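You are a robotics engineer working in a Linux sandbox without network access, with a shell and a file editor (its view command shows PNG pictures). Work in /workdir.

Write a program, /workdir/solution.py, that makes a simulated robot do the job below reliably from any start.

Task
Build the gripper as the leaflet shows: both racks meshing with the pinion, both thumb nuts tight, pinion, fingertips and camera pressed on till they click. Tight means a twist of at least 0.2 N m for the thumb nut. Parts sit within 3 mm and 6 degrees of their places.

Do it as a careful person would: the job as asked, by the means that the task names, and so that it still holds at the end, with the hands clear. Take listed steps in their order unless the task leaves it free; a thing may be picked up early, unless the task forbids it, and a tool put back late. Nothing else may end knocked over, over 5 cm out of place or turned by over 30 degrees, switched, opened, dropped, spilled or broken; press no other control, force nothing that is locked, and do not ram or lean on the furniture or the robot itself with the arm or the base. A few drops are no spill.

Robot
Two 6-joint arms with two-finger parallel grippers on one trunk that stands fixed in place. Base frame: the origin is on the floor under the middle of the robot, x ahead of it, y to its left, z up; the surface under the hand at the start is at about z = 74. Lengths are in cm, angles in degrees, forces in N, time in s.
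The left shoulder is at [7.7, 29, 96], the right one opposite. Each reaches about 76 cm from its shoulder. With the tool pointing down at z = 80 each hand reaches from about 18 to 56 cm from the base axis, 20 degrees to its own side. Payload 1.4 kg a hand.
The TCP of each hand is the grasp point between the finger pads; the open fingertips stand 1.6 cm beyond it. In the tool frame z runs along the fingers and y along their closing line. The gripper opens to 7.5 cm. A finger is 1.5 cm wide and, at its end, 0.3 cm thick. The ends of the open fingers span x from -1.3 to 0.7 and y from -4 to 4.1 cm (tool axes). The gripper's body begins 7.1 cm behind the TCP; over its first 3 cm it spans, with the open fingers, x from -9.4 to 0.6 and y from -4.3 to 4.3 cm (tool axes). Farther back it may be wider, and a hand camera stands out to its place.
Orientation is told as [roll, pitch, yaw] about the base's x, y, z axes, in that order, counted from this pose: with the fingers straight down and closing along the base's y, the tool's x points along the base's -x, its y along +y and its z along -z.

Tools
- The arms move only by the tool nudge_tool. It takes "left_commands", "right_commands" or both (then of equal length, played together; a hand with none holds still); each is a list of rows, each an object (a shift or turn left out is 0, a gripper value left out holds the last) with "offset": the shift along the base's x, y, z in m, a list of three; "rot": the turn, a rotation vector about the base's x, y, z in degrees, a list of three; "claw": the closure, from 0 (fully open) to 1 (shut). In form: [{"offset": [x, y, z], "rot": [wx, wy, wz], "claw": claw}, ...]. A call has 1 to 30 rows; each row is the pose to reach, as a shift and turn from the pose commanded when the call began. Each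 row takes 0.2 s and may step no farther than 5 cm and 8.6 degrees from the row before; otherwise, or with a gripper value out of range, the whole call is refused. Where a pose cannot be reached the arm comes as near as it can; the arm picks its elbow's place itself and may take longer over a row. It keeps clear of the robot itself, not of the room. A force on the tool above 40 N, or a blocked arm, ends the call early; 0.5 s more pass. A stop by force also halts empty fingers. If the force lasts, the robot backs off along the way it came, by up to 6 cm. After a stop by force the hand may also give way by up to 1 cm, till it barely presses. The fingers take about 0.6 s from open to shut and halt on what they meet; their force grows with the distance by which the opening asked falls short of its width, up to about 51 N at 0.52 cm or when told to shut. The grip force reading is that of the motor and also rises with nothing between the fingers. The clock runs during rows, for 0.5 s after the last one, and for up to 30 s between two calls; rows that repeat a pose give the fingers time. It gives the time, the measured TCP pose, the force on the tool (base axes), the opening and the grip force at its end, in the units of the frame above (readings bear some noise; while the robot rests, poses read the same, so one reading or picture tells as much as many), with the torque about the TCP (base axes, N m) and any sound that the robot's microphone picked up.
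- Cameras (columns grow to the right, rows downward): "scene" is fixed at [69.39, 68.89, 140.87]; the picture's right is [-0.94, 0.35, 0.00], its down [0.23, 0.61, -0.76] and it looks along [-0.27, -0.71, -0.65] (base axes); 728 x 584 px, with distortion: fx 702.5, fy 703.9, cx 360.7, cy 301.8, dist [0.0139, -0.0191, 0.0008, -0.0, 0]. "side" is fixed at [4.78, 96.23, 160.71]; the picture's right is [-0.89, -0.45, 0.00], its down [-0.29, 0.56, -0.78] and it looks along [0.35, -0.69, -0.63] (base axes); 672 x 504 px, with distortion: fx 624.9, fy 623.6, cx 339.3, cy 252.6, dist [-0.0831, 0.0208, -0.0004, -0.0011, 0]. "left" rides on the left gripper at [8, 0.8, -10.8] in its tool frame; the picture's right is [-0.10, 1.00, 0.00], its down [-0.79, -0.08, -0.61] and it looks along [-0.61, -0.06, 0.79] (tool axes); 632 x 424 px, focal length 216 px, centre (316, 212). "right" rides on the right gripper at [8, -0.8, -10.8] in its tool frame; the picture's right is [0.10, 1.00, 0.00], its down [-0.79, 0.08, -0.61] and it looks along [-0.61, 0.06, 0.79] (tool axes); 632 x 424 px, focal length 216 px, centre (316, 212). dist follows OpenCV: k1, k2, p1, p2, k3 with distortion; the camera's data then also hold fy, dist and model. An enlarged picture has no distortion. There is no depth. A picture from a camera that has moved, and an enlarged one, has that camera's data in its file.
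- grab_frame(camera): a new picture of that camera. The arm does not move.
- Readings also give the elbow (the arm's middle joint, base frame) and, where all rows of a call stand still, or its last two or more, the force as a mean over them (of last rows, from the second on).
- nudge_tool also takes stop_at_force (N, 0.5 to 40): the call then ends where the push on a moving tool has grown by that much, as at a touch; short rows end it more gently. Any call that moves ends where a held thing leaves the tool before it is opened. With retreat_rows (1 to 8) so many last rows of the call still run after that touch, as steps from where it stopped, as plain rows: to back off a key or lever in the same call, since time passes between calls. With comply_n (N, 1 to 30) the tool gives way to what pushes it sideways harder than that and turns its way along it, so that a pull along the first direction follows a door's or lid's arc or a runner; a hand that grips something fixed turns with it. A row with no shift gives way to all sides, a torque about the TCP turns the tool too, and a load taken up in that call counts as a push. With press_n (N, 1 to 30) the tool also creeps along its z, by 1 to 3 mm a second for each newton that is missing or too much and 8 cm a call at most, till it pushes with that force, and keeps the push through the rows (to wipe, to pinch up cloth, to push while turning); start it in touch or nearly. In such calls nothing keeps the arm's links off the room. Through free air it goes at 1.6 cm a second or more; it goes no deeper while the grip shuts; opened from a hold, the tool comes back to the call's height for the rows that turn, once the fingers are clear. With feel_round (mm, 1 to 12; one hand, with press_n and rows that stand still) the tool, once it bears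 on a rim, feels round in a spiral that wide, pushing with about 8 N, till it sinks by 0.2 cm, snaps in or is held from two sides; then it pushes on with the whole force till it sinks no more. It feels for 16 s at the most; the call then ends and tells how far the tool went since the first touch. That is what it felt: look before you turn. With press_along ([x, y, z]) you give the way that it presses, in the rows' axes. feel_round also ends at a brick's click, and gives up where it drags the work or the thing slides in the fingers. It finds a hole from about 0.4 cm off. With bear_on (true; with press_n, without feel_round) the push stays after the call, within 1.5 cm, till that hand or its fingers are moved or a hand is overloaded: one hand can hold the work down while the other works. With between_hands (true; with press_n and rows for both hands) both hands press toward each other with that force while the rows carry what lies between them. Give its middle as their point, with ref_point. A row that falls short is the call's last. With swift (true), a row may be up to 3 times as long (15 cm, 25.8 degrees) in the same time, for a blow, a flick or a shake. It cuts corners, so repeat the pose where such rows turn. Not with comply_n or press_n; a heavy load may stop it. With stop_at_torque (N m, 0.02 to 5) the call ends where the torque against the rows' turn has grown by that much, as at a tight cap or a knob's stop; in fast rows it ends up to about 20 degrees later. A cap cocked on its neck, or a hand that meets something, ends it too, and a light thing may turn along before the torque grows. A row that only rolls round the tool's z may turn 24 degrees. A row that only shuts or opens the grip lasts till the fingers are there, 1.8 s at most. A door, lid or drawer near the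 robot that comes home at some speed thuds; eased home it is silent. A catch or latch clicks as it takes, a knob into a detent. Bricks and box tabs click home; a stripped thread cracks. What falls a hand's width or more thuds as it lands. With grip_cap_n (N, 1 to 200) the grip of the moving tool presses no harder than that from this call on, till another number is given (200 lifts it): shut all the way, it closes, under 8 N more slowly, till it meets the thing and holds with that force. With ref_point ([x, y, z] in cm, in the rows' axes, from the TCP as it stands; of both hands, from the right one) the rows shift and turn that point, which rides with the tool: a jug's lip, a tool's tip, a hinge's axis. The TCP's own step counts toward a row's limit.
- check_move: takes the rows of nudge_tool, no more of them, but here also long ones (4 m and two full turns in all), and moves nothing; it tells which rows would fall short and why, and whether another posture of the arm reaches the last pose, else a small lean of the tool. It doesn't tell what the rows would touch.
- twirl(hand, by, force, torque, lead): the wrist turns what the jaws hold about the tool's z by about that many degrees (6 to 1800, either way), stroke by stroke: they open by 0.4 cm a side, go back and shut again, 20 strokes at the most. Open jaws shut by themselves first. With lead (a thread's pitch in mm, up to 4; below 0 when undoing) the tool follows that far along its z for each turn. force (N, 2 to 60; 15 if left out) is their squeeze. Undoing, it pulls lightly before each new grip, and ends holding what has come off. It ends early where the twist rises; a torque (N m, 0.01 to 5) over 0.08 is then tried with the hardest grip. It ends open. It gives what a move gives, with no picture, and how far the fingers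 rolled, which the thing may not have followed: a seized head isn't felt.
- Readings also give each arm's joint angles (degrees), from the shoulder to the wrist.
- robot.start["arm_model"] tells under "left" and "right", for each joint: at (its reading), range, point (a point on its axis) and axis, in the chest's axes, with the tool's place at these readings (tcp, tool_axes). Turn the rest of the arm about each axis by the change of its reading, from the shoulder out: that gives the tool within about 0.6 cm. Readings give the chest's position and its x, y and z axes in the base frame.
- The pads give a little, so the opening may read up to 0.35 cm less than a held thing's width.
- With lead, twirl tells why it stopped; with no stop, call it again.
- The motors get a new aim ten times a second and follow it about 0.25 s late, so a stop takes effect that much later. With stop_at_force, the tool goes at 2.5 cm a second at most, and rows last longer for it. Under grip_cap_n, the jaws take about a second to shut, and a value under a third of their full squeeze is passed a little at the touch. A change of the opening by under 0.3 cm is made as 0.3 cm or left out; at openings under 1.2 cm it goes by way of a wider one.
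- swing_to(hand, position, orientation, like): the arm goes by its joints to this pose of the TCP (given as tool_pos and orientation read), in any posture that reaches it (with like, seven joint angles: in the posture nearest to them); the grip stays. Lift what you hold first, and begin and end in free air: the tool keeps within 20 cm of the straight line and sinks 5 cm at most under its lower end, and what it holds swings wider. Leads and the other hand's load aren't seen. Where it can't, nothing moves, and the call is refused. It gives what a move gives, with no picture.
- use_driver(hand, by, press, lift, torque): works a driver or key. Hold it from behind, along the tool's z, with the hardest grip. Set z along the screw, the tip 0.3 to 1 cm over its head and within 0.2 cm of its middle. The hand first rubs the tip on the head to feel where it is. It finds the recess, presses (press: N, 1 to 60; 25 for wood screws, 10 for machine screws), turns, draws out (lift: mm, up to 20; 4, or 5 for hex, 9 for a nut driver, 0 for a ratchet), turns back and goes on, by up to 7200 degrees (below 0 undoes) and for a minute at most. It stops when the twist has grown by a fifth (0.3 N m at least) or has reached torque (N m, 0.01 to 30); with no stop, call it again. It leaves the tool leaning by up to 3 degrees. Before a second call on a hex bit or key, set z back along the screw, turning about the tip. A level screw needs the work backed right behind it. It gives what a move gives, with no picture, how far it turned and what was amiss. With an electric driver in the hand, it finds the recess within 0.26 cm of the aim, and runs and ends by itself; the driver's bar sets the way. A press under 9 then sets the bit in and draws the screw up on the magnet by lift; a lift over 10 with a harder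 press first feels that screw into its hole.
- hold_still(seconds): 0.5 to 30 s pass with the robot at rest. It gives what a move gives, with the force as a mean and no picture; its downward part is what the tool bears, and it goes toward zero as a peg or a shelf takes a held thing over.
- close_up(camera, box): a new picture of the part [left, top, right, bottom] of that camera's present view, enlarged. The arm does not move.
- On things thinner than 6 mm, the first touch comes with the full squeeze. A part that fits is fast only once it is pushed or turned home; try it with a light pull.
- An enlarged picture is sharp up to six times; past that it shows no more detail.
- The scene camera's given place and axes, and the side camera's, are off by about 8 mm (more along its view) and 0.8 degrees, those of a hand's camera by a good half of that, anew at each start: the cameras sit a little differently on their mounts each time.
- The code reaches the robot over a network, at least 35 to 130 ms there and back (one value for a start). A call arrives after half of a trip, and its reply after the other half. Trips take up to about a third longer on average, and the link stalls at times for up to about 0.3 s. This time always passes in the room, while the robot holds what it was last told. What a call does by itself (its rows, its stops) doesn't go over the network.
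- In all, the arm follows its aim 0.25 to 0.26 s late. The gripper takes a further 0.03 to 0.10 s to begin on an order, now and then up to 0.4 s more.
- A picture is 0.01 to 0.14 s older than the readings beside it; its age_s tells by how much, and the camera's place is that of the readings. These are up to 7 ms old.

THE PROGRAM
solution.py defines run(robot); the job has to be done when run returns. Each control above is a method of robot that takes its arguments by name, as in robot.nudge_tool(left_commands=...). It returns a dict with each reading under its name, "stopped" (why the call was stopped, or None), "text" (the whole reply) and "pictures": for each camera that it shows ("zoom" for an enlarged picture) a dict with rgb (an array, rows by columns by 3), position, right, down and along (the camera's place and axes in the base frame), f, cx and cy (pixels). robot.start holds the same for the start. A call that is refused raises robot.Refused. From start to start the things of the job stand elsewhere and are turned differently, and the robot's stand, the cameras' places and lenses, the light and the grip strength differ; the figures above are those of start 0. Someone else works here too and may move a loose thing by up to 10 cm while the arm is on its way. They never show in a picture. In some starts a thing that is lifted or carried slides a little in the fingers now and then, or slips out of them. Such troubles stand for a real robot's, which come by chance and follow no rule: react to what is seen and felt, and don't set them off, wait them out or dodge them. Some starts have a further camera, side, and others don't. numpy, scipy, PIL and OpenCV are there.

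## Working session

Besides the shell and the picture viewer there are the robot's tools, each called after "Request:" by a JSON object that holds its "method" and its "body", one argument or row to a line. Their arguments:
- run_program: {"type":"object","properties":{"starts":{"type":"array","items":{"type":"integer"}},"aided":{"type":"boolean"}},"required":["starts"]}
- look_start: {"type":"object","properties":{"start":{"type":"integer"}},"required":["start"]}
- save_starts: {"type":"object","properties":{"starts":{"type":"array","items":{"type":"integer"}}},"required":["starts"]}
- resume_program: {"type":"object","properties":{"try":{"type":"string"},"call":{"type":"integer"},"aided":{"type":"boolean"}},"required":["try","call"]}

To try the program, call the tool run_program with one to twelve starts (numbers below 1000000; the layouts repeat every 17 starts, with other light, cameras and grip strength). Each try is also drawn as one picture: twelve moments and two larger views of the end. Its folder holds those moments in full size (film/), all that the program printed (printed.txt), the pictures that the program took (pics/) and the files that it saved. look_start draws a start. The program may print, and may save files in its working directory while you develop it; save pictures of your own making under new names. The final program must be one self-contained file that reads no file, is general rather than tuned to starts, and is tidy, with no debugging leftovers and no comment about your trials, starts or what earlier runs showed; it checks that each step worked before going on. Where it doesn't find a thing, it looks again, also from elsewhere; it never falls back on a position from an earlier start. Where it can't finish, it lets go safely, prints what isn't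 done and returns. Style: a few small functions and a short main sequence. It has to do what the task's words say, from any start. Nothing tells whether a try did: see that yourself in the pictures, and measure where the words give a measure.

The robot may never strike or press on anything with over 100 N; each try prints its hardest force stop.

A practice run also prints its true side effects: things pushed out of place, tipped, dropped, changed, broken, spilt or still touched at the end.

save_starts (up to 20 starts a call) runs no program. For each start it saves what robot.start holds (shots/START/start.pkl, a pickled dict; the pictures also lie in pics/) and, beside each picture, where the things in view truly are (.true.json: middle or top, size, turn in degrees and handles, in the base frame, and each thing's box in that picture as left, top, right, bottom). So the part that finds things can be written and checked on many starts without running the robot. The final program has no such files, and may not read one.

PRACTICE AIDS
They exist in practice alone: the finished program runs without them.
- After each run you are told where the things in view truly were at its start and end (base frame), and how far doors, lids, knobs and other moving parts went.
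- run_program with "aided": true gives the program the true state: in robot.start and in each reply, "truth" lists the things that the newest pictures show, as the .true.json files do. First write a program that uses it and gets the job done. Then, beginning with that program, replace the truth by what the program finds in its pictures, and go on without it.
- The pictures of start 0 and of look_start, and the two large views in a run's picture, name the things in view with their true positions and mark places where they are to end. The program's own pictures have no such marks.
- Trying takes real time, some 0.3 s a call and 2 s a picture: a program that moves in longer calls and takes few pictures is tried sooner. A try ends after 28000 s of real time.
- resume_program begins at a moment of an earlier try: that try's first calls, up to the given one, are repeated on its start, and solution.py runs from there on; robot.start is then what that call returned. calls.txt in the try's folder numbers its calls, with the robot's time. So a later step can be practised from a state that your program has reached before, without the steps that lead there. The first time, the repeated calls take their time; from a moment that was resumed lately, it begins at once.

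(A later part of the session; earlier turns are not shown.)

```bash
cd /workdir && cat src/e_find.py
```

```text
# ---------------------------------------------------------------- finding things

LAID_OUT = dict(tip=spin(90, Y), camera=spin(90, X))
OVERVIEWS = dict(left=[(29, 22, -12), (44, 22, 12), (44, 46, 12), (29, 46, -12)],
                 right=[(29, -2, -12), (44, -2, 12), (44, -26, 12), (29, -26, -12)])


def measure(arm, shapes, T, spread, slide=0.0, blockers=()):
    """Looks closely at a group of shapes that should be near pose T; gives its pose and a score."""
    picture = arm.look(np.vstack([apply(T @ at, shape.vertices) for shape, at in shapes]), 0.5 + slide)
    start = picture.slide(shapes, T, slide, blockers, level_=True)[0] if slide else T
    reaches = (24, 16, 12, 8, 5, 3, 2, 2)[2 * (spread[0] < 1):]
    return picture.fit(shapes, start, spread, reaches, blockers, start, np.eye(4))


def calibration_views(table, arm, point, count):
    """Arm postures, as unlike each other as can be, from which the camera sees the point well."""
    random, found, (points, room) = np.random.default_rng(0), [], hand_points(OPEN)
    for _ in range(2500):
        at = [*point[:2], TABLE] + random.uniform([-22, -18, 14], [6, 18, 22])
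        T = tool_pose(at, random.uniform(-130, 130), random.uniform(-25, 35))
        seen = apply(inv(T @ arm.mount), point)
        if abs(seen[0]) < 0.6 * seen[2] and -0.55 * seen[2] < seen[1] < -0.05 * seen[2] and np.linalg.norm(seen) < 38:
            q = arm.angles(T)
            if arm.room(q) > 10 and 45 * DEG < q[2] < 130 * DEG and leeway(arm, q, points) > 3 and table.clearance(apply(T, points), room, []) > 7:
                found.append(q)
    chosen = sorted(found, key=lambda q: np.abs(q - arm.q).sum())[:1]
    while 0 < len(chosen) < count:
        chosen.append(max(found, key=lambda q: np.linalg.norm((chosen - q) * [2, 2, 2, 1.5, 1.5, 0.7], axis=1).min()))
    return chosen[:1] + sorted(chosen[1:], key=lambda q: q[5])


def adjust(arms, sightings, mark):
    """Fits the joints' offsets and the mark's place to sightings: (arm, angles, the mark's pose in the camera)."""
    def placed(x):
        return pose([*x[12:14], 0]) @ mark @ spin(x[14])

    def misfit(x):
        bias, place = dict(zip(arms, x[:12].reshape(2, 6))), placed(x)
        misses = [change(place, arm.chain(q + bias[arm])[0] @ arm.mount @ seen) / np.repeat([0.12, 0.3 * DEG], 3)
                  for arm, q, seen in sightings]
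        return np.concatenate([*misses, x[:12] / (2 * DEG), x[12:] / 10])
    x = least_squares(misfit, np.r_[arms[0].bias, arms[1].bias, 0, 0, 0], loss="soft_l1", x_scale="jac").x
    arms[0].bias, arms[1].bias = x[:6], x[6:12]
    return placed(x)


def calibrate(table, cover):
    """Finds each arm's joint offsets by looking at the cover plate from several postures."""
    sightings = []
    for arm in table.arms[::-1]:
        table.make_way(arm)
        seen = 0
        for q in calibration_views(table, arm, cover.middle, 8):
            table.travel(arm, arm.tool(q))
            T, score = measure(arm, alone("cover"), cover.T, [2, 2, 2, 0.06, 0.06, 0.1], 4 if seen < 3 else 1.5)
            log("calibrate", arm.side, score, error(cover.T, T))
            if score > 0.5:
                seen += 1
                sightings.append((arm, arm.q, inv(arm.lens.camera) @ T))
                cover.T = adjust(table.arms, sightings, cover.T)
        if seen < 3:
            raise Trouble(f"the {arm.side} hand's camera does not make out the cover plate")


def spot_cover(pictures):
    """The cover plate, as the best match among the orange patches that have the mat round them."""
    found = []
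    for picture in pictures:
        against_red, against_blue = picture.hues()
        orange = ((against_red < -0.35) & (against_blue > 0.1)).astype(np.uint8)
        for outline in cv2.findContours(orange, cv2.RETR_EXTERNAL, cv2.CHAIN_APPROX_SIMPLE)[0]:
            flat = picture.on_plane(outline[:, 0], TABLE + 2)[:, :2].astype(np.float32)
            if 50 < cv2.contourArea(flat) < 130:
                found += recognise(picture, np.array([*cv2.minAreaRect(flat)[0], TABLE]), ["cover"], [], loose=1.5)[:1]
    if not found:
        raise Trouble("the cover plate is not to be seen")
    return max(found, key=lambda guess: guess[0])[1]


def same_way(name, A, B, within=0.2):
    """Whether a part looks about the same in these two orientations."""
    return np.abs(A[:3, :3] @ twins(name)[:, :3, :3] - B[:3, :3]).max((1, 2)).min() < within


@cache
def sides(name):
    """The orientations in which a part can rest on the table, the upright one first."""
    shape, found = SHAPES[name], [np.eye(4)]
    centre = np.average([solid.mean(0) for solid in shape.solids], 0, [ConvexHull(solid).volume for solid in shape.solids])
    planes = ConvexHull(shape.vertices).equations
    for down, offset in zip(planes[:, :3], planes[:, 3]):
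        foot = centre - down * (centre @ down + offset)
        others = planes[planes[:, :3] @ down < 0.999]
        stable = (others[:, :3] @ foot + others[:, 3]).max() < -0.02
        known = any((twins(name)[:, :3, :3] @ -side[2, :3] @ down).max() > 0.97 for side in found)
        if stable and not known and not (name in ("spacer", "bearing") and down[2] > 0.9):
            found.append(pose(turn=Rotation.align_vectors([-Z], [down])[0].as_matrix()))
    return found


@cache
def orientations(name, fallen):
    found = []
    for side, yaw in product(sides(name) if fallen else [LAID_OUT.get(name, np.eye(4))], range(0, 360, 15)):
        if not any(same_way(name, spin(yaw) @ side, other, 0.1) for other in found):
            found.append(spin(yaw) @ side)
    return found


def recognise(picture, point, names, blockers, fallen=False, loose=0.4):
    """Tries these parts on what stands out from the mat near the point; gives (evidence, thing), the best first."""
    scale = 4 if picture.f > 400 else 2
    standing = cv2.resize(1 - 2 * picture.mat().astype(np.float32), picture.size // scale, interpolation=cv2.INTER_AREA)
    standing *= 1 - picture.silhouette([*picture.blockers, *blockers], scale)
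    rough, found = [], []
    for name in names:
        ways = [(R, *STANDS[name]) for R in orientations(name, False) if name in STANDS]
        ways += [(R, 0) for R in orientations(name, fallen) if fallen or not ways]
        for R, height, *stand in ways:
            shapes = [SHAPES[name], *stand]
            rough.append((*picture.cut_out(shapes, raised(laid(name, R, point[:2]), height), standing, 3), name, shapes))
    rough.sort(key=lambda guess: -guess[1])
    for k, (T, match, name, shapes) in enumerate(rough):
        if match > 0.5 * rough[0][1] and sum(guess[2] == name for guess in rough[:k]) < (14 if name == "tip" else 6) * (1 + 2 * fallen):
            middle, tilt = apply(T, shapes[0].middle), 0.1 if fallen else 0.05 * loose
            starts = [pose(middle) @ spin(turn) @ pose(-middle) @ T for turn in ((-5, 0, 5) if shapes[0].radius > 3 else (0,))]
            T = max((picture.slide(alone(name), start, 1.2, blockers, True) for start in starts), key=lambda slid: slid[1])[0]
            T, score = picture.fit(alone(name), T, [0.5, 0.5, loose, tilt, tilt, 0.2], (12, 8, 5, 3, 2, 2), blockers, axes=np.eye(4))
            if score > 0.3:
                match = max(picture.cut_out(shapes, T, standing, 0)[1], 0)
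                found.append((picture.evidence(shapes[0], T, blockers) * match, Thing(name, T)))
    return sorted(found, key=lambda guess: -guess[0])


def viewpoint(table, point, used):
    """An arm and a pose for a close look at the point, from another side than along the used rays."""
    options, (points, room) = [], hand_points(OPEN)
    views = list(product(range(-150, 151, 25), (28, 40, 52), (12, 25), (28, 35, 44)))
    rays = np.array([apply(spin(yaw) @ spin(-tilt, Y), -Z) for yaw, tilt, _, _ in views])
    tools = np.array([tool_pose(point - ray * distance, yaw, tilt - off) @ pose([-8, 0, 10.8])
                      for ray, (yaw, tilt, off, distance) in zip(rays, views)])
    for arm in table.arms:
        q = arm.angles(tools)
        cost = [distance / 12 + abs(tilt - 40) / 30 for _, tilt, _, distance in views] + 0.3 * np.abs(q - arm.q).sum(1)
        cost += sum(6 * (rays @ ray - 0.4).clip(0) for ray in used)
        usable = (arm.room(q) > 6) & (q[:, 2] < 135 * DEG) & (tools[:, 2, 3] > TABLE + 12)
        options += [(cost[k], arm, tools[k], rays[k]) for k in np.flatnonzero(usable)]
    for _, arm, T, ray in sorted(options, key=lambda option: option[0]):
        sight = point - ray * np.arange(3, 20.0)[:, None]
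        if (leeway(arm, arm.angles(T), points) > 2 and table.clearance(apply(T, points), room, table.things()) > 3
                and table.clearance(sight, np.zeros(len(sight)), table.things()) > 0.7 and off_board(sight).min() > 1.3):
            return arm, T, ray
    return None, None, None


def identify(table, point, size, names, fallen=False):
    """Looks at what stands near the point, from further sides while in doubt; gives the part or None."""
    rays, tally = [], []
    for look in range(3):
        arm, T, ray = viewpoint(table, point, rays)
        if arm is None:
            break
        rays.append(ray)
        table.make_way(arm)
        table.travel(arm, T)
        picture = arm.look(point + size * np.array([X, -X, Y, -Y, 0.8 * Z]), 1.5)
        found = recognise(picture, point, names, table.blockers(point), fallen)
        log("identify", point.round(1), size, [(thing.name, round(float(evidence), 1)) for evidence, thing in found[:2]])
        found = [(evidence, thing) for evidence, thing in found if evidence > 1.15 * thing.shape.radius
                 and all(other.shape.distance(apply(inv(other.T), thing.middle)) > 0.3 for other in table.loose)]
        if not found:
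            if look:
                break
            continue
        point, counted = found[0][1].middle, []
        for evidence, thing in found:
            if np.linalg.norm(thing.middle - point) < 1.5:
                entry = next((e for e in tally if e[1].name == thing.name and same_way(thing.name, e[1].T, thing.T)), None)
                if entry is None:
                    tally.append(entry := [0, thing])
                if not any(entry is other for other in counted):
                    entry[:] = entry[0] + evidence, thing
                    counted.append(entry)
        tally.sort(key=lambda entry: -entry[0])
        if tally[0][0] - (tally[1][0] if tally[1:] else 0) > 1.5:
            break
    return tally[0][1] if tally else None


def unknown_spots(table, pictures, least):
    """Where on the mat at least this share of the pictures shows something unknown: the middles and sizes."""
    share = table.votes(pictures, table.things())[0] * table.mat * (GRID[..., 0] < 73) * (np.abs(GRID[..., 1]) < 68)
    count, labels = cv2.connectedComponents((share > least).astype(np.uint8))
    spots = []
    for patch in (GRID[labels == k] + 0.8 * Z for k in range(1, count)):
        patch = patch[np.linalg.norm(patch - patch[(cdist(patch, patch) < 4).sum(1).argmax()], axis=1) < 8.5]
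        if len(patch) > 2:
            spots.append((patch.mean(0), np.linalg.norm(patch - patch.mean(0), axis=1).max() + 1.5))
    return spots


def missing(table):
    wanted = Counter(["body"] * (table.body is None) + [step[0] for step in STEPS[len(table.built) - 1:]])
    return list(wanted - Counter(thing.name for thing in table.loose))


def explore(table, pictures, near=None):
    """Identifies the unknown spots of these pictures, until no part is missing or no spot is left.

    With `near`, the spots closest to that point come first, and a part may lie on any side.
    """
    tried, here, shares, fallen = [], pictures[-1].camera[:3, 3], [0.68, 0.45, 0.28], near is not None

    def turn(spot):
        return np.linalg.norm(spot[0] - near) if fallen else np.linalg.norm((spot[0] - here) * [0.5, 1, 0]) + 2 * spot[0][1]
    while missing(table) and shares and len(tried) < (8 if fallen else 40):
        spots = [(point, size) for point, size in unknown_spots(table, pictures, shares[0])
                 if all(np.linalg.norm(point - other) > 1.5 for other in tried)]
        if not spots:
            shares.pop(0)
            continue
        here, size = min(spots, key=turn)
        thing = identify(table, here, min(size, 9), missing(table) if fallen else list(SHAPES), fallen)
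        if thing is None or np.linalg.norm(thing.middle - here) < 1.5 + thing.shape.radius / 2:
            tried.append(here)
        if thing:
            table.add(thing)


def overview(table):
    """Whole pictures of the table from above, each with the arm and its joint angles."""
    views = []
    for arm in table.arms:
        table.make_way(arm)
        for x, y, lean in OVERVIEWS[arm.side]:
            table.travel(arm, tool_pose([x, y, TABLE + 20], 0, lean))
            views.append((arm, arm.q, arm.look()))
    return views


def survey(table):
    """Calibrates the arms and finds all parts."""
    if not all(arm.find_mount() or arm.find_mount() for arm in table.arms):
        raise Trouble("a hand's camera does not make out the fingers")
    views = overview(table)
    pictures = [picture for _, _, picture in views]
    table.chart(pictures)
    cover = spot_cover(pictures)
    cover.T = raised(level(cover.T), TABLE + STANDS["cover"][0] - cover.T[2, 3])
    calibrate(table, cover)
    table.add(cover)
    for arm, q, picture in views:
        picture.camera, picture.blockers = arm.tool(q) @ arm.mount, [(jaws_shape(OPEN), arm.tool(q), 0.04)]
    table.chart(pictures)
    explore(table, pictures)


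def search(table, afresh):
    """Looks for the missing parts: from two sides round the place where one got lost, then all over the table."""
    near, pictures, rays = np.array([38, 0, TABLE]) if table.lost is None else np.r_[table.lost[:2], TABLE + 1], [], []
    for _ in range(2 if missing(table) and not afresh else 0):
        arm, T, ray = viewpoint(table, near, rays)
        if arm:
            table.make_way(arm)
            table.travel(arm, T)
            pictures.append(arm.look())
            rays.append(ray)
    if pictures:
        explore(table, pictures, near)
    if missing(table):
        explore(table, [picture for _, _, picture in overview(table)], near)
```

```bash
cd /workdir && cat src/f_plan.py
```

```text
# ---------------------------------------------------------------- choosing hands and grasps

# Where a part can be pinched, the best first: the closing axis, the width and the point.
GRIPS = dict(body=[(Y, 5.8, (0, 0, 2.6))],
             servo=[(Y, 2.0, (1, 0, 3.45)), (X, 5.4, (1, 0, 2.9))],
             pinion=[(Y, 2.7, (0, 0, 0.72))],
             bearing=[(Y, 2.2, (0, 0, 0.62))],
             rack=[(Y, 0.81, (1.79, 0, 3.7)), (X, 1.14, (1.79, 0, 3.7))],
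             spacer=[(Y, 1.4, (0, 0, 1.5))],
             cover=[(Y, 5.8, (0, 0, 0.3))],
             nut=[(Y, 2.5, (0, 0, 0.85))],
             finger=[(X, 1.29, (0, 1.87, 2.8)), (Y, 1.77, (0, 1.87, 2.8))],
             tip=[(Y, 2.28, (0, 0, 1.4)), (X, 1.49, (0, 0, 1.4)), (Z, 2.5, (0, 0, 1.25))],
             camera=[(X, 2.2, (0, 0, 1.7)), (Y, 1.6, (0, 0, 1.7)), (Z, 3.2, (0, 0, 1.6))])
# In how many turns about its upright axis a part looks the same.
TURNS = dict(pinion=16, bearing=24, spacer=24, nut=24, cover=2, tip=2, camera=2)
STROKE = 180  # degrees by which a thumb nut is turned between two grips


@cache
def twins(name):
    count = TURNS.get(name, 1)
    return np.array([spin(360 * k / count) for k in range(count)])


@cache
def grasps(name, off_middle):
    """The tool's poses in the part's frame, all round each closing axis; the width held at each, and its cost."""
    poses, widths, costs = [], [], []
    shifts = [(0, 0), *ring(0.5, 4)] if off_middle else [(0, 0)]
    for (axis, width, point), flip, angle, (dx, dz) in product(GRIPS[name], (1, -1), range(0, 360, 10), shifts):
        along = spin(angle, axis)[:3, :3] @ (X if axis[2] else -Z)
        slant = abs((angle + 45) % 90 - 45) * DEG
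        beyond = (0.5 - 0.6 * np.sin(slant)) / np.cos(slant)
        T = pose(point, np.c_[np.cross(flip * axis, along), flip * axis, along]) @ pose([dx, 0, dz + beyond - 1.55])
        if SHAPES[name].distance(apply(T, np.array([[-0.2, 0, 1.1]]))) < 0.1 or dx == dz == 0:
            poses.append(T)
            widths.append(width)
            costs.append(4 * np.hypot(dx, dz) + (width != widths[0]) * (0.2 if name in ("rack", "finger") else 1.5))
    return np.array(poses), np.array(widths), np.array(costs)


def laid(name, R, xy):
    """The part resting on the table with this orientation and with its middle over xy."""
    T, shape = pose(turn=R[:3, :3]), SHAPES[name]
    return pose([*(xy - apply(T, shape.middle)[:2]), TABLE - apply(T, shape.vertices)[:, 2].min()]) @ T


def free_spots(table, thing, count=11):
    """Places in easy reach, spread over the table, with as much room round them as can be had."""
    grid = np.array(list(product(np.arange(26, 52, 1.5), np.arange(-42, 46, 1.5), [TABLE + 0.3])))
    gaps = CELL * cv2.distanceTransform(table.mat, cv2.DIST_L2, 3)[table.cell(grid)]
    for other in table.things(thing):
        gaps = np.minimum(gaps, other.shape.distance(apply(inv(other.T), grid)))
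    spots = []
    for near in [(34, 0), (34, 28), (34, -28), (44, 14), (44, -14), (32, 14), (32, -14), (45, 30), (45, -30), (44, 0), (34, 42)][:count]:
        merit = gaps.clip(max=10) - 0.4 * np.linalg.norm(grid[:, :2] - near, axis=1)
        if gaps.max() > min(thing.shape.radius + 1.5, 6):
            spots.append(grid[np.where(gaps > min(thing.shape.radius + 1.5, 6), merit, -99).argmax(), :2])
            gaps[np.linalg.norm(grid[:, :2] - spots[-1], axis=1) < 5] = 0
    return spots


def strain(arm, tools, lift, slant=0.15):
    """How awkward these tool poses are for the arm, if it also has to rise from them; inf if out of reach."""
    cost = np.full(tools.shape[:-2], np.inf)
    lean = np.arccos(-tools[..., 2, 2].clip(-1, 1)) / DEG
    usable = (np.abs(tools[..., 2, 1]) < slant) & (lean < 62)
    low, high = arm.angles(tools[usable]), arm.angles(raised(tools[usable], lift))
    room = np.minimum(arm.room(low), arm.room(high))
    stretch = np.nan_to_num(50 - np.minimum(low[:, 2], high[:, 2]) / DEG).clip(0)
    near = (room > 3) & (tools[usable][:, 0, 3] < 36)
    points = hand_points(4)[0][::4] @ tools[usable][near][:, :3, :3].swapaxes(1, 2) + tools[usable][near][:, None, :3, 3]
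    room[near] = np.minimum(room[near], 5 * off_board(points).min(1) - 7)
    cost[usable] = np.where(room > 3, (lean[usable] / 30) ** 2 + ((16 - room).clip(0) / 10) ** 2 + (stretch / 20) ** 2, np.inf)
    return cost


def over_stroke(cost):
    """The worst of the costs that a nut's stroke passes, for costs at each of its twins."""
    return np.max([np.roll(cost, k, 0) for k in range(STROKE // 15 + 1)], 0)


def fits(table, arm, thing, T, grasp, width, spare):
    """Whether the hand, opened wider than the part by `spare`, can come down round the part at pose T."""
    if thing.shape.distance(apply(grasp, hand_points(width + 0.2)[0])).min() < 0:
        return False
    points, room = hand_points(min(width + spare, OPEN))
    return all(table.clearance(apply(raised(T @ grasp, up), points), room, table.things(thing)) > 0
               and leeway(arm, arm.angles(raised(T @ grasp, 1.6 * up)), points) > 0 for up in (0, 1.5, 3))


def plan(table, thing, seat, off_middle=False):
    """The first move on the part's best way to its seat, which may lead by places on the table.

    Gives the arm, the part's pose (of those that look alike), the grasp, its width, where the part
    goes, and whether that is the seat.
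    """
    name, (holds, widths, extra), arms = thing.name, grasps(thing.name, off_middle), table.arms
    between = [side for side in sides(name)[1:] if thing.T[2, 2] - 0.1 < side[2, 2] < 0.45]
    postures = [spin(yaw) for yaw in range(0, 360 // TURNS.get(name, 1), 30)]
    postures += [spin(yaw) @ side for side in between for yaw in range(0, 360, 30)]
    spots = free_spots(table, thing, 5 if off_middle or len(between) > 2 else 11)
    places = [thing.T, *(laid(name, R, xy) for xy in spots for R in postures), seat]
    poses = np.array(places)[:, None] @ twins(name)
    tools = poses[:, :, None] @ holds
    costs = [strain(arm, tools, 5) for arm in arms]
    for arm, T in table.shunned:
        costs[arms.index(arm)] += 6 * np.exp(-(((tools - T) ** 2).sum(-2) @ [3, 3, 3, 0.1]))
    cost = np.concatenate(costs, -1) + np.tile(extra, 2)
    hull = hand_points(3)[0][ConvexHull(hand_points(3)[0]).vertices]
    lowest = np.array([(rows[..., :3] @ hull.T).min(-1) + rows[..., 3] for rows in tools[..., 2, :]])
    cost[np.tile(lowest < TABLE + 0.05, 2)] = np.inf
    cost[-1] *= 5
    if name == "nut":
        cost[-1][np.tile(tools[-1, ..., 2, 2] > -0.99, 2)] = np.inf
        cost[-1] = over_stroke(cost[-1])
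    checked = set()
    while True:
        best, rest = cost.min(1), np.r_[np.full(len(places) - 1, np.inf), 0]
        for _ in range(4):
            onward = (best + rest[:, None])[1:]
            total = best + onward.min(0) + 4
            rest[:-1] = total.min(1)[:-1]
        if rest[0] == np.inf and not off_middle:
            return plan(table, thing, seat, True)
        if rest[0] == np.inf:
            raise Trouble(f"there is no way to bring the {name} to its seat")
        stops, here = [], 0
        while here != len(places) - 1:
            g = total[here].argmin()
            there = onward[:, g].argmin() + 1
            stops += [(k, cost[k, :, g].argmin(), g) for k in (here, there)]
            here = there
        for k, twin, g in set(stops) - checked:
            spare = 0.7 if k == len(places) - 1 else 1.6
            if not fits(table, arms[g // len(holds)], thing, poses[k, twin], holds[g % len(holds)], widths[g % len(holds)], spare):
                cost[k, twin, g] = np.inf
        checked.update(stops)
        if all(cost[stop] < np.inf for stop in stops):
            (_, twin, g), (there, last_twin, _) = stops[:2]
            plan.info = rest[0], len(stops) // 2, len(checked)  # dev
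            return (arms[g // len(holds)], poses[0, twin], holds[g % len(holds)], widths[g % len(holds)],
                    poses[there, last_twin], len(stops) == 2)


def spare_place(table, arm):
    """The easiest free place for the held part, on the side that is about lowest now."""
    held, T = arm.held, arm.tool() @ arm.held.T
    side = max((side @ twin for side in sides(held.name) for twin in twins(held.name)), key=lambda side: side[2, :3] @ T[2, :3])
    places = np.array([laid(held.name, spin(yaw) @ side, xy) for xy in free_spots(table, held) for yaw in range(0, 360, 20)])
    cost = strain(arm, places @ inv(held.T), 5, 1.0) + np.linalg.norm(places[:, :3, 3] - T[:3, 3], axis=1) / 20
    order = np.argsort(cost)
    return next((T for T in places[order[:40]] if fits(table, arm, held, T, inv(held.T), held.width, 1.6)), places[order[0]])


def awkwardness(arms, bodies):
    """How hard the work on a body at each of these poses would be, with the fingers straight down."""
    def each(tools):
        return np.array([strain(arm, bodies @ np.array(tools)[:, None], 5) for arm in arms])
    cost = each([tool_pose((0, -3.94, 4.5), -90)]).min((0, 1))
    for x in (-5.2, 5.2):
        cost += over_stroke(each([tool_pose((x, 0, 8), yaw) for yaw in range(0, 360, 15)]).swapaxes(0, 1)).min((0, 1))
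    for z in (5, 13):
        cost += 2 * each([tool_pose((0, 0, z), yaw) for yaw in (0, 180)]).min((0, 1))
    return cost


def can_take(table, thing):
    holds, widths, _ = grasps(thing.name, True)
    poses = thing.T @ twins(thing.name)[:12]
    cost = np.array([strain(arm, poses[:, None] @ holds, 5) for arm in table.arms])
    return any(fits(table, table.arms[a], thing, poses[twin], holds[g], widths[g], 1.9)
               for a, twin, g in np.argwhere(cost < np.inf)[np.argsort(cost[cost < np.inf])[:120]])


def leaves_room(table, T):
    """Whether each part can still be taken when the gripper grows at pose T."""
    trial = Table(table.arms)
    trial.body = T
    for name, _, _ in STEPS:
        near = [thing for thing in table.loose if thing.name == name and np.linalg.norm(thing.middle - T[:3, 3]) < 26]
        if any(not can_take(trial, thing) and can_take(Table(table.arms), thing) for thing in near):
            return False
        trial.built.append((name, inv(T) @ trial.seat()))
    return True


def work_places(table, body):
    """Poses for the body that make the work easy, the best first; its present one counts as somewhat better."""
    poses = np.array([body.T] + [pose([x, y, TABLE]) @ spin(yaw)
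                                 for x, y, yaw in product(np.arange(31, 47, 2.5), np.arange(-35, 41, 2.5), range(0, 360, 20))])
    cost = np.max([awkwardness(table.arms, pose(dx * X) @ poses) for dx in (-1.5, 1.5)], 0)
    cost[1:] += 1.5 + np.linalg.norm(poses[1:, :2, 3] - [37, 0], axis=1) / 40
    outline = np.array(list(product(np.linspace(-6.6, 6.6, 9), np.linspace(-4.8, 2.9, 6), [0.6])))
    cramped = np.full((1, 3), np.inf)
    for k in np.argsort(cost)[:np.isfinite(cost).sum()]:
        points = apply(poses[k], outline)
        free = k == 0 or table.mat[table.cell(points)].all() and all(
            thing.shape.distance(apply(inv(thing.T), points)).min() > 2.5 for thing in table.things(body))
        if free and cdist(cramped, [poses[k, :3, 3]]).min() > 2.5:
            if leaves_room(table, poses[k]):
                yield poses[k]
            else:
                cramped = np.vstack([cramped, poses[k, :3, 3]])


# ---------------------------------------------------------------- the leaflet's steps

# Each part, the earlier one that it goes on (0 is the body), and its seat in that one's frame.
PITCH_RADIUS = 1.2
RACK, STUD, BACK = pose([0.41, -1.875, 2.7]), pose([5.2, 0, 3.2]), spin(180)
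STEPS = [("servo", 0, pose([0, 0, 0.5])), ("pinion", 1, pose([0, 0, 3.9])), ("bearing", 2, pose([0, 0, 1.0])),
         ("rack", 0, RACK), ("rack", 0, BACK @ RACK), ("spacer", 0, STUD), ("spacer", 0, BACK @ STUD),
         ("cover", 0, pose([0, 0, 5.5])), ("nut", 0, raised(STUD, 2.95)), ("nut", 0, BACK @ raised(STUD, 2.95)),
         ("finger", 4, pose([1.79, 0, 3.45])), ("finger", 5, pose([1.79, 0, 3.45])),
         ("tip", 11, pose([0, 1.875, 4.0])), ("tip", 12, pose([0, 1.875, 4.0])), ("camera", 0, pose([0, -3.94, 1.72]))]
```

```bash
cd /workdir && cat src/g_job.py; cat dev/hook.py dev/full.py dev/tail.txt build.py
```

```text
# ---------------------------------------------------------------- taking and leaving parts

def holding(arm):
    return arm.held is not None and -0.5 < arm.gap - arm.held.width < 0.3


def check_hold(arm):
    """Measures how the held part sits in the fingers, where it may have slid."""
    held, shapes, tool = arm.held, alone(arm.held.name), arm.tool()
    if not holding(arm):
        raise Trouble(f"the {held.name} is not in the hand")
    picture = arm.look(apply(tool @ held.T, held.shape.vertices), 0.8)
    T, score = picture.fit(shapes, tool @ held.T, [0.15, 0.15, 0.15, 0.03, 0.03, 0.03])
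    first = score  # dev
    for turn in (0, -8, 8, -16, 16, -28, 28) if score < 0.55 else ():
        start = picture.slide(shapes, tool @ pose(Z) @ spin(turn, Y) @ pose(-Z) @ held.T, 1.3)[0]
        slid = picture.fit(shapes, start, [0.3, 0.15, 0.3, 0.03, 0.1, 0.03], axes=tool)
        T, score = slid if slid[1] > score + 0.06 else (T, score)
    log("held", first, score, error(held.T, inv(tool) @ T), "gap", arm.gap - held.width, true_hold(arm, T))
    if score < 0.3:
        raise Trouble(f"the {held.name} sits askew in the hand")
    held.T = inv(tool) @ T


def pick(table, arm, thing, grasp, width):
    """Looks at the part twice on the way down, and takes it."""
    shapes, blockers = alone(thing.name), table.blockers(thing.middle, thing)
    turn = 1e-3 if TURNS.get(thing.name) == 24 and thing.T[2, 2] > 0.9 else 0.1
    top = thing.top - apply(thing.T @ grasp, 1.55 * Z)[2]
    arm.opening = min(width + 1.8, OPEN)
    table.travel(arm, raised(thing.T @ grasp, top + 3.0))
    table.loose.remove(thing)
    table.lost = thing.middle
    for height, slide in ((top + 0.6, 1.5), (0, 0.5)):
        T, score = measure(arm, shapes, thing.T, [0.4, 0.4, 0.15, 0.006, 0.006, turn], slide, blockers)
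        log("pick", score, error(thing.T, T))
        if score < 0.35:
            raise Trouble(f"the {thing.name} is not where it was")
        thing.T = T
        arm.line(raised(T @ grasp, height))
    arm.settle(thing.T @ grasp)
    log("settled", error(arm.tool(), thing.T @ grasp))
    arm.open_to(0)
    T = inv(arm.tool()) @ thing.T
    arm.held = Thing(thing.name, pose([0, -(T @ grasp)[1, 3], 0]) @ T, width=width)
    if holding(arm):
        arm.rise(3.5)
    check_hold(arm)


def let_go(table, arm):
    """Opens the hand as far as there is room, and rises clear of the part; gives the part as it was left."""
    held, thing = arm.held, Thing(arm.held.name, arm.tool() @ arm.held.T)
    spare = next((spare for spare in (1.8, 1.2) if fits(table, arm, thing, thing.T, inv(held.T), held.width, spare)), 0.7)
    arm.open_to(held.width + spare)
    arm.held, table.lost = None, thing.middle
    arm.rise(thing.top - apply(arm.tool(), 1.55 * Z)[2] + 2.5)
    return thing


def put_down(table, arm, goal):
    """Sets the held part on the table; gives it as it stands there."""
    table.travel(arm, raised(goal @ inv(arm.held.T), 2.5))
    try:
        check_hold(arm)
    except Trouble:
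        if not holding(arm):
            raise
    arm.line(raised(goal @ inv(arm.held.T), 0.3))
    arm.dip((arm.tool() @ arm.held.T)[2, 3] - goal[2, 3] + 0.5)
    log("put", error(goal, arm.tool() @ arm.held.T))
    thing = let_go(table, arm)
    return Thing(thing.name, pose((thing.middle - apply(goal, thing.shape.middle)) * [1, 1, 0]) @ goal)


def fetch(table, name, goal):
    """Takes a part of this kind, by way of the table if need be, so that it can go to the goal; gives the arm."""
    parts = [thing for thing in table.loose if thing.name == name]
    if not parts:
        raise Trouble(f"the {name} is not to be found")
    thing = min(parts, key=lambda thing: np.linalg.norm(thing.middle - goal[:3, 3]))
    for _ in range(6):
        arm, thing.T, grasp, width, place, last = plan(table, thing, goal)
        log("==", name, arm.side, plan.info[1], "w", width, "at", thing.middle.round(), "lean", *(round(np.sign((T @ grasp)[2, 0]) * -np.arccos(-(T @ grasp)[2, 2].clip(-1, 1)) / DEG) for T in (thing.T, place)))
        table.make_way(arm)
        table.trying = arm, thing.T @ grasp
        pick(table, arm, thing, grasp, width)
        table.trying = arm, place @ grasp
        if last:
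            arm.held.T = arm.held.T @ inv(place) @ goal
            return arm
        thing = put_down(table, arm, place)
        table.loose.append(thing)
    raise Trouble(f"the {name} cannot be held as its seat needs")


# ---------------------------------------------------------------- building parts in

# How far a built-in part may shift and turn in its seat.
PLAY = dict(servo=[0.04, 0.04, 0.01, 0.003, 0.003, 0.01], pinion=[0.04, 0.04, 0.01, 0.003, 0.003, 0.06],
            rack=[0.15, 0.03, 0.01, 0.005, 0.002, 0.005], finger=[0.1, 0.05, 0.01, 0.006, 0.006, 0.03],
            nut=[0.01, 0.01, 0.15, 0.002, 0.002, 0.001])
# How far above its seat a part meets what guides it.
ENTRY = dict(servo=2.65, pinion=0.48, bearing=0.8, rack=0.82, spacer=4.3, cover=2.0, nut=1.35, finger=1.35, tip=2.0, camera=1.1)
CLICKS = ("pinion", "tip", "camera")
TIGHT, THREAD, PITCH = 0.27, 0.65, 0.1


def refit(table, picture, k, spread=None, blockers=()):
    """Fits the k-th built-in part alone; gives its pose on the body, and a score."""
    name, at = table.built[k]
    others = [(shape, table.body @ T, 0.0) for i, (shape, T) in enumerate(table.assembly()) if i != k]
    T, score = picture.fit(alone(name), table.body @ at, spread or PLAY[name], (12, 8, 5, 3, 2, 2)[spread is None:], [*others, *blockers])
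    log("refit", name, score, change(table.body @ at, T))
    return (inv(table.body) @ T if score > 0.35 else at), score


def find_body(table, arm, slide=0.0):
    """Measures where the assembly stands, and how the part sits that the held one has to suit."""
    shapes, T = table.assembly(), table.body
    blockers = [(arm.held.shape, arm.tool() @ arm.held.T, 0.08)] if arm.held else []
    picture = arm.look(np.vstack([apply(T @ at, shape.vertices) for shape, at in shapes]), 0.5 + slide)

    def fitted(T):
        return picture.fit(shapes, T, [0.5, 0.5, 0.25, 0.009, 0.009, 0.06], (16, 12, 8, 5, 3, 2, 2), blockers,
                           raised(level(T), TABLE - T[2, 3]))
    T, score = fitted(picture.slide(shapes, T, slide, blockers, level_=True)[0] if slide else T)
    log("body", score, error(table.body, T))
    if score < 0.4:
        picture = arm.look()
        slid = [picture.slide(shapes, table.body @ spin(yaw), 12, blockers, level_=True) for yaw in range(0, 360, 6)]
        T, score = max((fitted(T) for T, _ in sorted(slid, key=lambda guess: -guess[1])[:8]), key=lambda guess: guess[1])
        log("body again", score, error(table.body, T))
        table.body = T if score > 0.4 else table.body
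        raise Trouble("the body is not where it was")
    table.body = T
    if arm.held:
        k = 2 if arm.held.name == "rack" else STEPS[len(table.built) - 1][1]
        if table.built[k][0] in PLAY:
            table.built[k] = table.built[k][0], refit(table, picture, k, None, blockers)[0]
    return picture


def enter(table, arm):
    """Starts the held part into its guide: lines it up by sight, then tries places close by."""
    held = arm.held
    round_, entry = TURNS.get(held.name) == 24, ENTRY[held.name]
    for attempt, aside in enumerate([(0, 0), (0, 0), (1, 0), (-1, 0), (0, 1), (0, -1), (2, 0), (-2, 0), (0, 0)]):
        if attempt:
            check_hold(arm)
        ahead = unit(arm.tool()[:3, 0] * [1, 1, 0])
        shift = pose(0.07 * (aside[0] * ahead + aside[1] * np.cross(Z, ahead)) + entry * Z)
        mouth = shift @ table.seat()
        miss, gap = arm.miss(held.T, mouth, round_)[1], (arm.tool() @ held.T)[2, 3] - mouth[2, 3]
        if attempt == 0 or np.abs(miss[:2]).max() > 0.35 or np.linalg.norm(miss[3:5]) > 2 * DEG:
            arc = arm.chain(arm.solve(mouth @ inv(held.T)) + arm.bias)[1][:3, 1]
            if gap < 1:
                arm.line(raised(mouth, 1.4) @ inv(held.T))
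            arm.line(pose(arc / arc[2] * 0.45) @ mouth @ inv(held.T))
        find_body(table, arm)
        mouth = shift @ table.seat()
        tries = arm.trim(held.T, mouth, round_, 0.045)
        miss, gap = arm.miss(held.T, mouth, round_)[1], (arm.tool() @ held.T)[2, 3] - mouth[2, 3]
        arm.dip(gap + 0.55)
        sunk = mouth[2, 3] - (arm.tool() @ held.T)[2, 3]
        log("enter", aside, tries, miss, "gap", gap, "sunk", sunk, error(arm.tool() @ held.T, mouth), arm.sounds)
        if sunk > min(0.3, 0.4 * entry):
            return
        arm.dip(-sunk - 0.45)
    raise Trouble(f"the {held.name} does not go in")


def push_home(table, arm):
    """Lowers the part along its guide, and presses it till it clicks if it is one of those."""
    held = arm.held

    def height():
        return (arm.tool() @ held.T)[2, 3] - table.seat()[2, 3]
    if height() > 0.25:
        arm.line(raised(table.seat(), -0.1) @ inv(held.T), 0.7)
    log("down", error(table.seat(), arm.tool() @ held.T))
    for force in (19, 27, 34) if held.name in CLICKS else (5, 9):
        if "snap" not in arm.sounds and (held.name in CLICKS or height() > 0.2):
            arm.press((arm.tool() @ held.T)[:3, 3], force)
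            log("pressed", error(table.seat(), arm.tool() @ held.T))
    if "snap" not in arm.sounds and (held.name in CLICKS or height() > 0.4):
        raise Trouble(f"the {held.name} does not go home")
    let_go(table, arm)
    table.built.append((held.name, inv(table.body) @ table.seat()))
    k, seat = len(table.built) - 1, table.built[-1][1]
    picture = find_body(table, arm)
    at, score = refit(table, arm.look(apply(table.body @ seat, held.shape.vertices)), k, [0.2, 0.2, 0.2, 0.03, 0.03, 0.1])
    if "snap" not in arm.sounds and (score < 0.3 or np.linalg.norm(change(seat, at)[:3]) > 0.3):
        table.built.pop()
        table.loose += [Thing(held.name, table.body @ at)] * (score > 0.35)
        raise Trouble(f"the {held.name} does not sit in its place")
    if held.name in PLAY:
        table.built[k] = held.name, refit(table, picture, k)[0]


def tighten(arm, axis):
    """Turns the nut with the full grip while pressing the body on the table; tells whether it got tight."""
    arm.open_to(0)
    lead, path = arm.load(axis, 11), arm.round_about(arm.tool(), axis, -40, 1.5)
    arm.play([arm.q + lead / 2, arm.q + lead])
    roll, before = arm.q[5], arm.reply[arm.side + "_torque"]  # dev
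    try:
        arm.play(path + lead, stop_at_torque=TIGHT)
    except Trouble:
        return "torque" in (arm.reply["stopped"] or "")
    finally:  # dev
        log("tighten", (arm.q[5] - roll) / DEG, before, arm.reply[arm.side + "_torque"], arm.reply[arm.side + "_grip_force"], arm.reply["stopped"], true("nut"))
    return False


def screw_down(table, arm):
    """Runs the nut down its thread with a grip too light to turn the body, then tightens it."""
    arm.line(raised(table.seat(), THREAD - 0.15) @ inv(arm.held.T), 0.7)
    seat, hold, width = inv(table.body) @ table.seat(), inv(arm.held.T), arm.held.width
    heading, first_roll = level(arm.tool() @ arm.held.T)[:3, :3], arm.q[5]
    table.built.append(("nut", raised(seat, THREAD)))
    arm.held, k, low_strokes = None, len(table.built) - 1, 0
    for stroke in range(26):
        axis = (table.body @ seat)[:3, 3]
        if low_strokes and low_strokes % 2 == 0:
            if tighten(arm, axis):
                arm.open_to(width + 1.2)
                table.built[k] = "nut", seat
                return arm.rise(3.5)
        else:
            arm.open_to(0, grip_cap_n=14)
            arm.follow(arm.round_about(arm.tool(), axis, -STROKE, 15, PITCH * STROKE / 360)[1:], 2.5, swift=True)
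            table.built[k] = "nut", raised(table.built[k][1], -PITCH * STROKE / 360)
        arm.open_to(width + 0.9, grip_cap_n=200)
        start = pose(axis + max(table.built[k][1][2, 3] - seat[2, 3], 0) * Z, heading) @ hold
        arm.follow(arm.round_about(start, axis, (arm.q[5] - first_roll) / DEG, 20)[-2::-1], 2.8, swift=True)
        table.built[k] = "nut", refit(table, find_body(table, arm), k)[0]
        height = table.built[k][1][2, 3] - seat[2, 3]
        low_strokes += height < 0.07
        log("stroke", stroke, height, low_strokes, true("nut"))
        arm.settle(pose((table.body @ seat)[:3, 3] + max(height, 0.05) * Z, heading) @ hold, (0.2, 0.2, 0.12))
    raise Trouble("the nut does not get tight")


# ---------------------------------------------------------------- the job

def place_body(table):
    """Stands the body where the hands can work on it from above."""
    body = next((thing for thing in table.loose if thing.name == "body"), None)
    if body is None:
        raise Trouble("the body is not to be found")
    for goal in islice(work_places(table, body), 6):
        if np.all(goal == body.T):
            break
        try:
            plan(table, body, goal)
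        except Trouble:
            continue
        table.loose.append(body := put_down(table, fetch(table, "body", goal), goal))
        break
    table.loose.remove(body)
    table.body = body.T


def build_in(table):
    """Brings the leaflet's next part to its seat."""
    name = STEPS[len(table.built) - 1][0]
    arm = fetch(table, name, table.seat())
    table.travel(arm, raised(table.seat() @ inv(arm.held.T), ENTRY[name] + 2.5))
    check_hold(arm)
    find_body(table, arm, 1.5)
    checkpoint("hover", arm.side)
    arm.sounds = ""
    enter(table, arm)
    (screw_down if name == "nut" else push_home)(table, arm)
    log("TRUE", true(name))


def free_hands(table):
    """Sets down what a hand still holds, and lifts the hands off the work."""
    for arm in table.arms:
        arm.rest()
        if holding(arm):
            arm.rise(5)
            put_down(table, arm, spare_place(table, arm))
        elif arm.tool()[2, 3] < TABLE + 16:
            if arm.held:
                table.lost, width, arm.held = arm.tool()[:3, 3], arm.held.width, None
                arm.open_to(max(width, arm.gap) + 0.8, grip_cap_n=200)
            arm.rise(4)


def persist(table, step):
    """Tries a step again after trouble, with free hands and after looking for what has got lost."""
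    for attempt in range(7):
        try:
            if attempt:
                free_hands(table)
                search(table, attempt > 2)
            return step(table)
        except Trouble as trouble:
            log("TROUBLE", trouble, true(None))
            table.shunned += [table.trying] * (table.trying is not None)
            table.trying, cause = None, trouble
    raise cause


def run(robot):
    table = Table([Arm(robot, side) for side in ("left", "right")])
    try:
        survey(table)
        persist(table, place_body)
        while len(table.built) <= len(STEPS):
            checkpoint("begin")
            persist(table, build_in)
    except Trouble as trouble:
        print(f"Not done, since {trouble}:", ", ".join(step[0] for step in STEPS[len(table.built) - 1:]))
        free_hands(table)
    table.make_way()
"""development wrapper: records pictures, prints, and draws overlays"""
import sys,pickle,time,cv2,numpy as np,os
import main as M
np.set_printoptions(precision=2,suppress=True,linewidth=200)
NAMES={'gripper body':'body','servo':'servo','ball bearing':'bearing','cover plate':'cover','gear rack':'rack','black spacer':'spacer','gripper finger':'finger','brass pinion':'pinion','thumb nut':'nut','rubber fingertip':'tip','wrist camera':'camera'}
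def draw(pic,items,gamma=.7,k=1,crop=False,text=''):
    im=cv2.resize((255*(pic.rgb[...,::-1]/255.)**gamma).astype(np.uint8),None,fx=k,fy=k,interpolation=cv2.INTER_CUBIC);U=[np.zeros((0,2))]
    for i,(shape,T) in enumerate(items):
        P,uv,N=pic.edges(shape,T,[(s,t,.02) for j,(s,t) in enumerate(items) if j!=i]);U.append(uv)
        if not len(P): continue
        d,w=pic.steps(uv,N,2)
        for p,ok in zip((uv+.5)*k-.5,(np.abs(d)<1.3)&(w>0)): cv2.circle(im,tuple(np.round(p*16).astype(int)),10,(0,255,255) if ok else (255,0,255),-1,cv2.LINE_AA,4)
    U=np.vstack(U)*k
    if crop and len(U): a=np.maximum(U.min(0)-25,0).astype(int);b=(U.max(0)+25).astype(int);im=im[a[1]:b[1],a[0]:b[0]].copy()
    cv2.putText(im,text,(3,14),0,.45,(255,255,255),1,cv2.LINE_AA);return im
def pack(pic): return dict(rgb=pic.rgb,f=pic.f,cx=pic.centre[0]+.5,cy=pic.centre[1]+.5,right=pic.camera[:3,0],down=pic.camera[:3,1],along=pic.camera[:3,2],position=pic.camera[:3,3])
import json,glob
def true_pose(t):
    n=NAMES[t['name']];yaw=t['yaw']+dict(rack=180,finger=180,tip=255).get(n,0)
    R=M.spin(yaw)
    if t['tilt']>45 or (n in('tip','camera') and t['foot_top_z'][1]-t['foot_top_z'][0]<2): R=R@(M.spin(90,M.Y) if n=='tip' else M.spin(90,M.X))
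    return n,M.raised(M.laid(n,R,np.array(t['centre'][:2])),t['foot_top_z'][0]-74)
def true_things(s):
    th={}
    for f in glob.glob(f'/workdir/shots/{s%17}/pics/*.true.json'):
        for t in json.load(open(f))['things']: th[(t['name'],tuple(t['centre']))]=t
    return list(th.values())
def true_table(things,arms=None):
    tb=M.Table(arms)
    for t in things:
        n,T=true_pose(t)
        if n=='body': tb.body=T;continue
        tb.loose.append(M.Thing(n,T))
        if n in M.STANDS: tb.stands.append(M.Thing('stand',T,M.STANDS[n][1]))
    return tb
class Fake:
    def __init__(s,n): s.start=pickle.load(open(f'/workdir/shots/{n}/start.pkl','rb'))
def show(T):
    l=np.degrees(np.arccos(np.clip(abs(T[2,2]),0,1)));return '(%.2f %.2f %.2f y%.1f t%.1f)'%(*T[:3,3],np.degrees(np.arctan2(T[1,0],T[0,0])),l)
def err(e): return '[%.1f %.1f %.1f mm|%.1f %.1f %.1f]'%(*(e[:3]*10),*np.degrees(e[3:]))
import copy
class Proxy:
    "counts calls, keeps the last truth"
    def __init__(s,robot,n=0): s._r=robot;s.start=robot.start;s.n=n;s.truth=robot.start.get('truth',[]);s.last=robot.start;s.pics=0
    def __getattr__(s,k):
        if k.startswith('_'): raise AttributeError(k)
        f=getattr(s._r,k)
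        def g(**a):
            s.n+=1;r=f(**a);s.last=r;s.pics+=k in('close_up','grab_frame')
            if r.get('truth'): s.truth=r['truth']
            with open('replies.txt','a') as o: o.write(f"#{s.n} {k} {({x:y for x,y in a.items() if 'commands' not in x})} rows={len(a.get('left_commands',a.get('right_commands',[])))}\n{r['text']}\n")
            if r.get('stopped') or r.get('heard'): M.log('#%d'%s.n,'stopped:',r.get('stopped'),'heard:',r.get('heard'))
            return r
        return g
def save(fn,robot,state):
    for a in state['arms']: a.robot=None
    pickle.dump((robot.n,state),open(fn,'wb'))
    for a in state['arms']: a.robot=robot
    print('saved',fn,'call',robot.n)
def load(fn,robot):
    n,state=pickle.load(open(fn,'rb'));robot=Proxy(robot,n)
    for a in state['arms']: a.robot=robot
    return robot,state
def start_no(): return int(os.getcwd().split('start')[-1].split('_')[0])
FITS=[]
_fit=M.Picture.fit
def fit(self,shapes,T,*a,**k):
    r=_fit(self,shapes,T,*a,**k)
    if FITS and FITS[-1][0] is self and FITS[-1][1][0][0] is shapes[0][0]:
        if r[1]>FITS[-1][3]: FITS[-1]=(self,shapes,r[0],r[1])
    else: FITS.append((self,shapes,r[0],r[1]));del FITS[:-8]
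    return r
KEEP=[False];M.Picture.fit=fit
def sheet(fn='fits.png',n=4,w=380,sel=slice(None)):
    from plot import grid
    ims=[]
    for i,(p,sh,T,sc) in list(enumerate(FITS))[sel]:
        im=draw(p,[(s,T@at) for s,at in sh],crop=True)[::-1,::-1];k=min(w/im.shape[1],w*.75/im.shape[0]);im=cv2.resize(im,None,fx=k,fy=k,interpolation=cv2.INTER_AREA)
        cv2.putText(im,f'{i} {sc:.2f}',(3,14),0,.45,(255,255,255),1,cv2.LINE_AA);ims.append(im)
    if ims: grid(ims,n,fn)
def rel(robot,name,near=None):
    "true centre of a part in the body frame"
    b=[t for t in robot.truth if t['name']=='gripper body']
    if not b: return None
    B=true_pose(b[0])[1];o=[]
    for t in robot.truth:
        if NAMES.get(t['name'])==name:
            c=M.apply(M.inv(B),np.array(t['centre']))
            if np.linalg.norm(c[:2])<9: o.append('(%.2f %.2f foot %.1f top %.1f yaw %.0f tilt %.0f)'%(c[0],c[1],t['foot_top_z'][0]-74,t['foot_top_z'][1]-74,(t['yaw']-b[0]['yaw']+180)%360-180,t['tilt']))
    return ' '.join(o)+' body %s %s'%(b[0]['centre'],b[0]['yaw'])
def extra(r):
    import re
    return ' | '.join(l for l in r['text'].splitlines() if not re.match(r'(left_|right_|chest|left joints|right joints)',l))
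class Session:
    "a development run with checkpoints"
    def __init__(s,robot,fn=None):
        s.t0=time.time();s.table=None;s.robot=Proxy(robot)
        if fn:
            s.robot.n,s.table,s.side=pickle.load(open('/workdir/runs/'+fn,'rb'))
            for a in s.table.arms: a.robot=s.robot;a.read(robot.start)
        M.checkpoint=s.checkpoint;M.true=s.true;init=M.Table.__init__
        def grab(t,arms):
            init(t,arms);s.table=s.table or t
        M.Table.__init__=grab
        look=M.Arm.look
        def keep(arm,*a,**k):
            p=look(arm,*a,**k);M.log('#%d'%s.robot.n) if 0 else None;return p
        M.Arm.look=keep
    def true(s,name):
        if name is None:
            s.sheet();return 'call %d t %s'%(s.robot.n,s.robot.last.get('t'))
        return rel(s.robot,name)
    def sheet(s): sheet('fits%d.jpg'%s.robot.n,n=4,w=300,sel=slice(-8,None))
    def checkpoint(s,tag,side=None):
        arms=s.table.arms;keep=[(a.reply,a.lens.smooth,a.lens.rgb) for a in arms]
        for a in arms: a.robot=a.reply=a.lens.smooth=a.lens.rgb=None
        pickle.dump((s.robot.n,s.table,side),open(f'{len(s.table.built)}{tag}_{s.robot.n}.pkl','wb'))
        for a,k in zip(arms,keep): a.robot=s.robot;a.reply,a.lens.smooth,a.lens.rgb=k
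        if tag=='begin': M.log('STEP',len(s.table.built),'call',s.robot.n,'t',s.robot.last.get('t'),'real %.0f cpu %.0f'%(time.time()-s.t0,time.process_time()))
    def arm(s): return s.table.arms[s.side=='right']
    def steps(s,end=16):
        try:
            while len(s.table.built)<end: s.checkpoint('begin');M.persist(s.table,M.build_in)
        except M.Trouble as e: print('TROUBLE',e)
        s.checkpoint('begin')
import sys; sys.path.insert(0,'/workdir/dev')
import hook,main
def run(robot):
    s=hook.Session(robot);main.run(s.robot);print('built',len(s.table.built)-1,'cpu %.0f'%hook.time.process_time())


def true(name):
    return ""


def true_hold(arm, T):
    return ""


def checkpoint(*a, **k):
    pass


def log(*items):
    print(*(f"[{' '.join(f'{v:.1f}' for v in i * np.repeat([10, 1 / DEG], 3))}]" if np.shape(i) == (6,) else
            round(i, 2) if isinstance(i, float) else i for i in items), file=open('log.txt', 'a'))
import glob,sys,re
s='\n\n'.join(open(f).read().rstrip('\n')+'\n' for f in sorted(glob.glob('/workdir/src/*.py')))
dev=open('/workdir/dev/tail.txt').read()
open('/workdir/dev/main.py','w').write(s+dev)
if sys.argv[1:]==['final']:
    out=[l for l in s.split('\n') if not re.match(r'\s*(log|checkpoint)\(',l) and not l.endswith('# dev')]
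    open('/workdir/solution.py','w').write('\n'.join(out))
```

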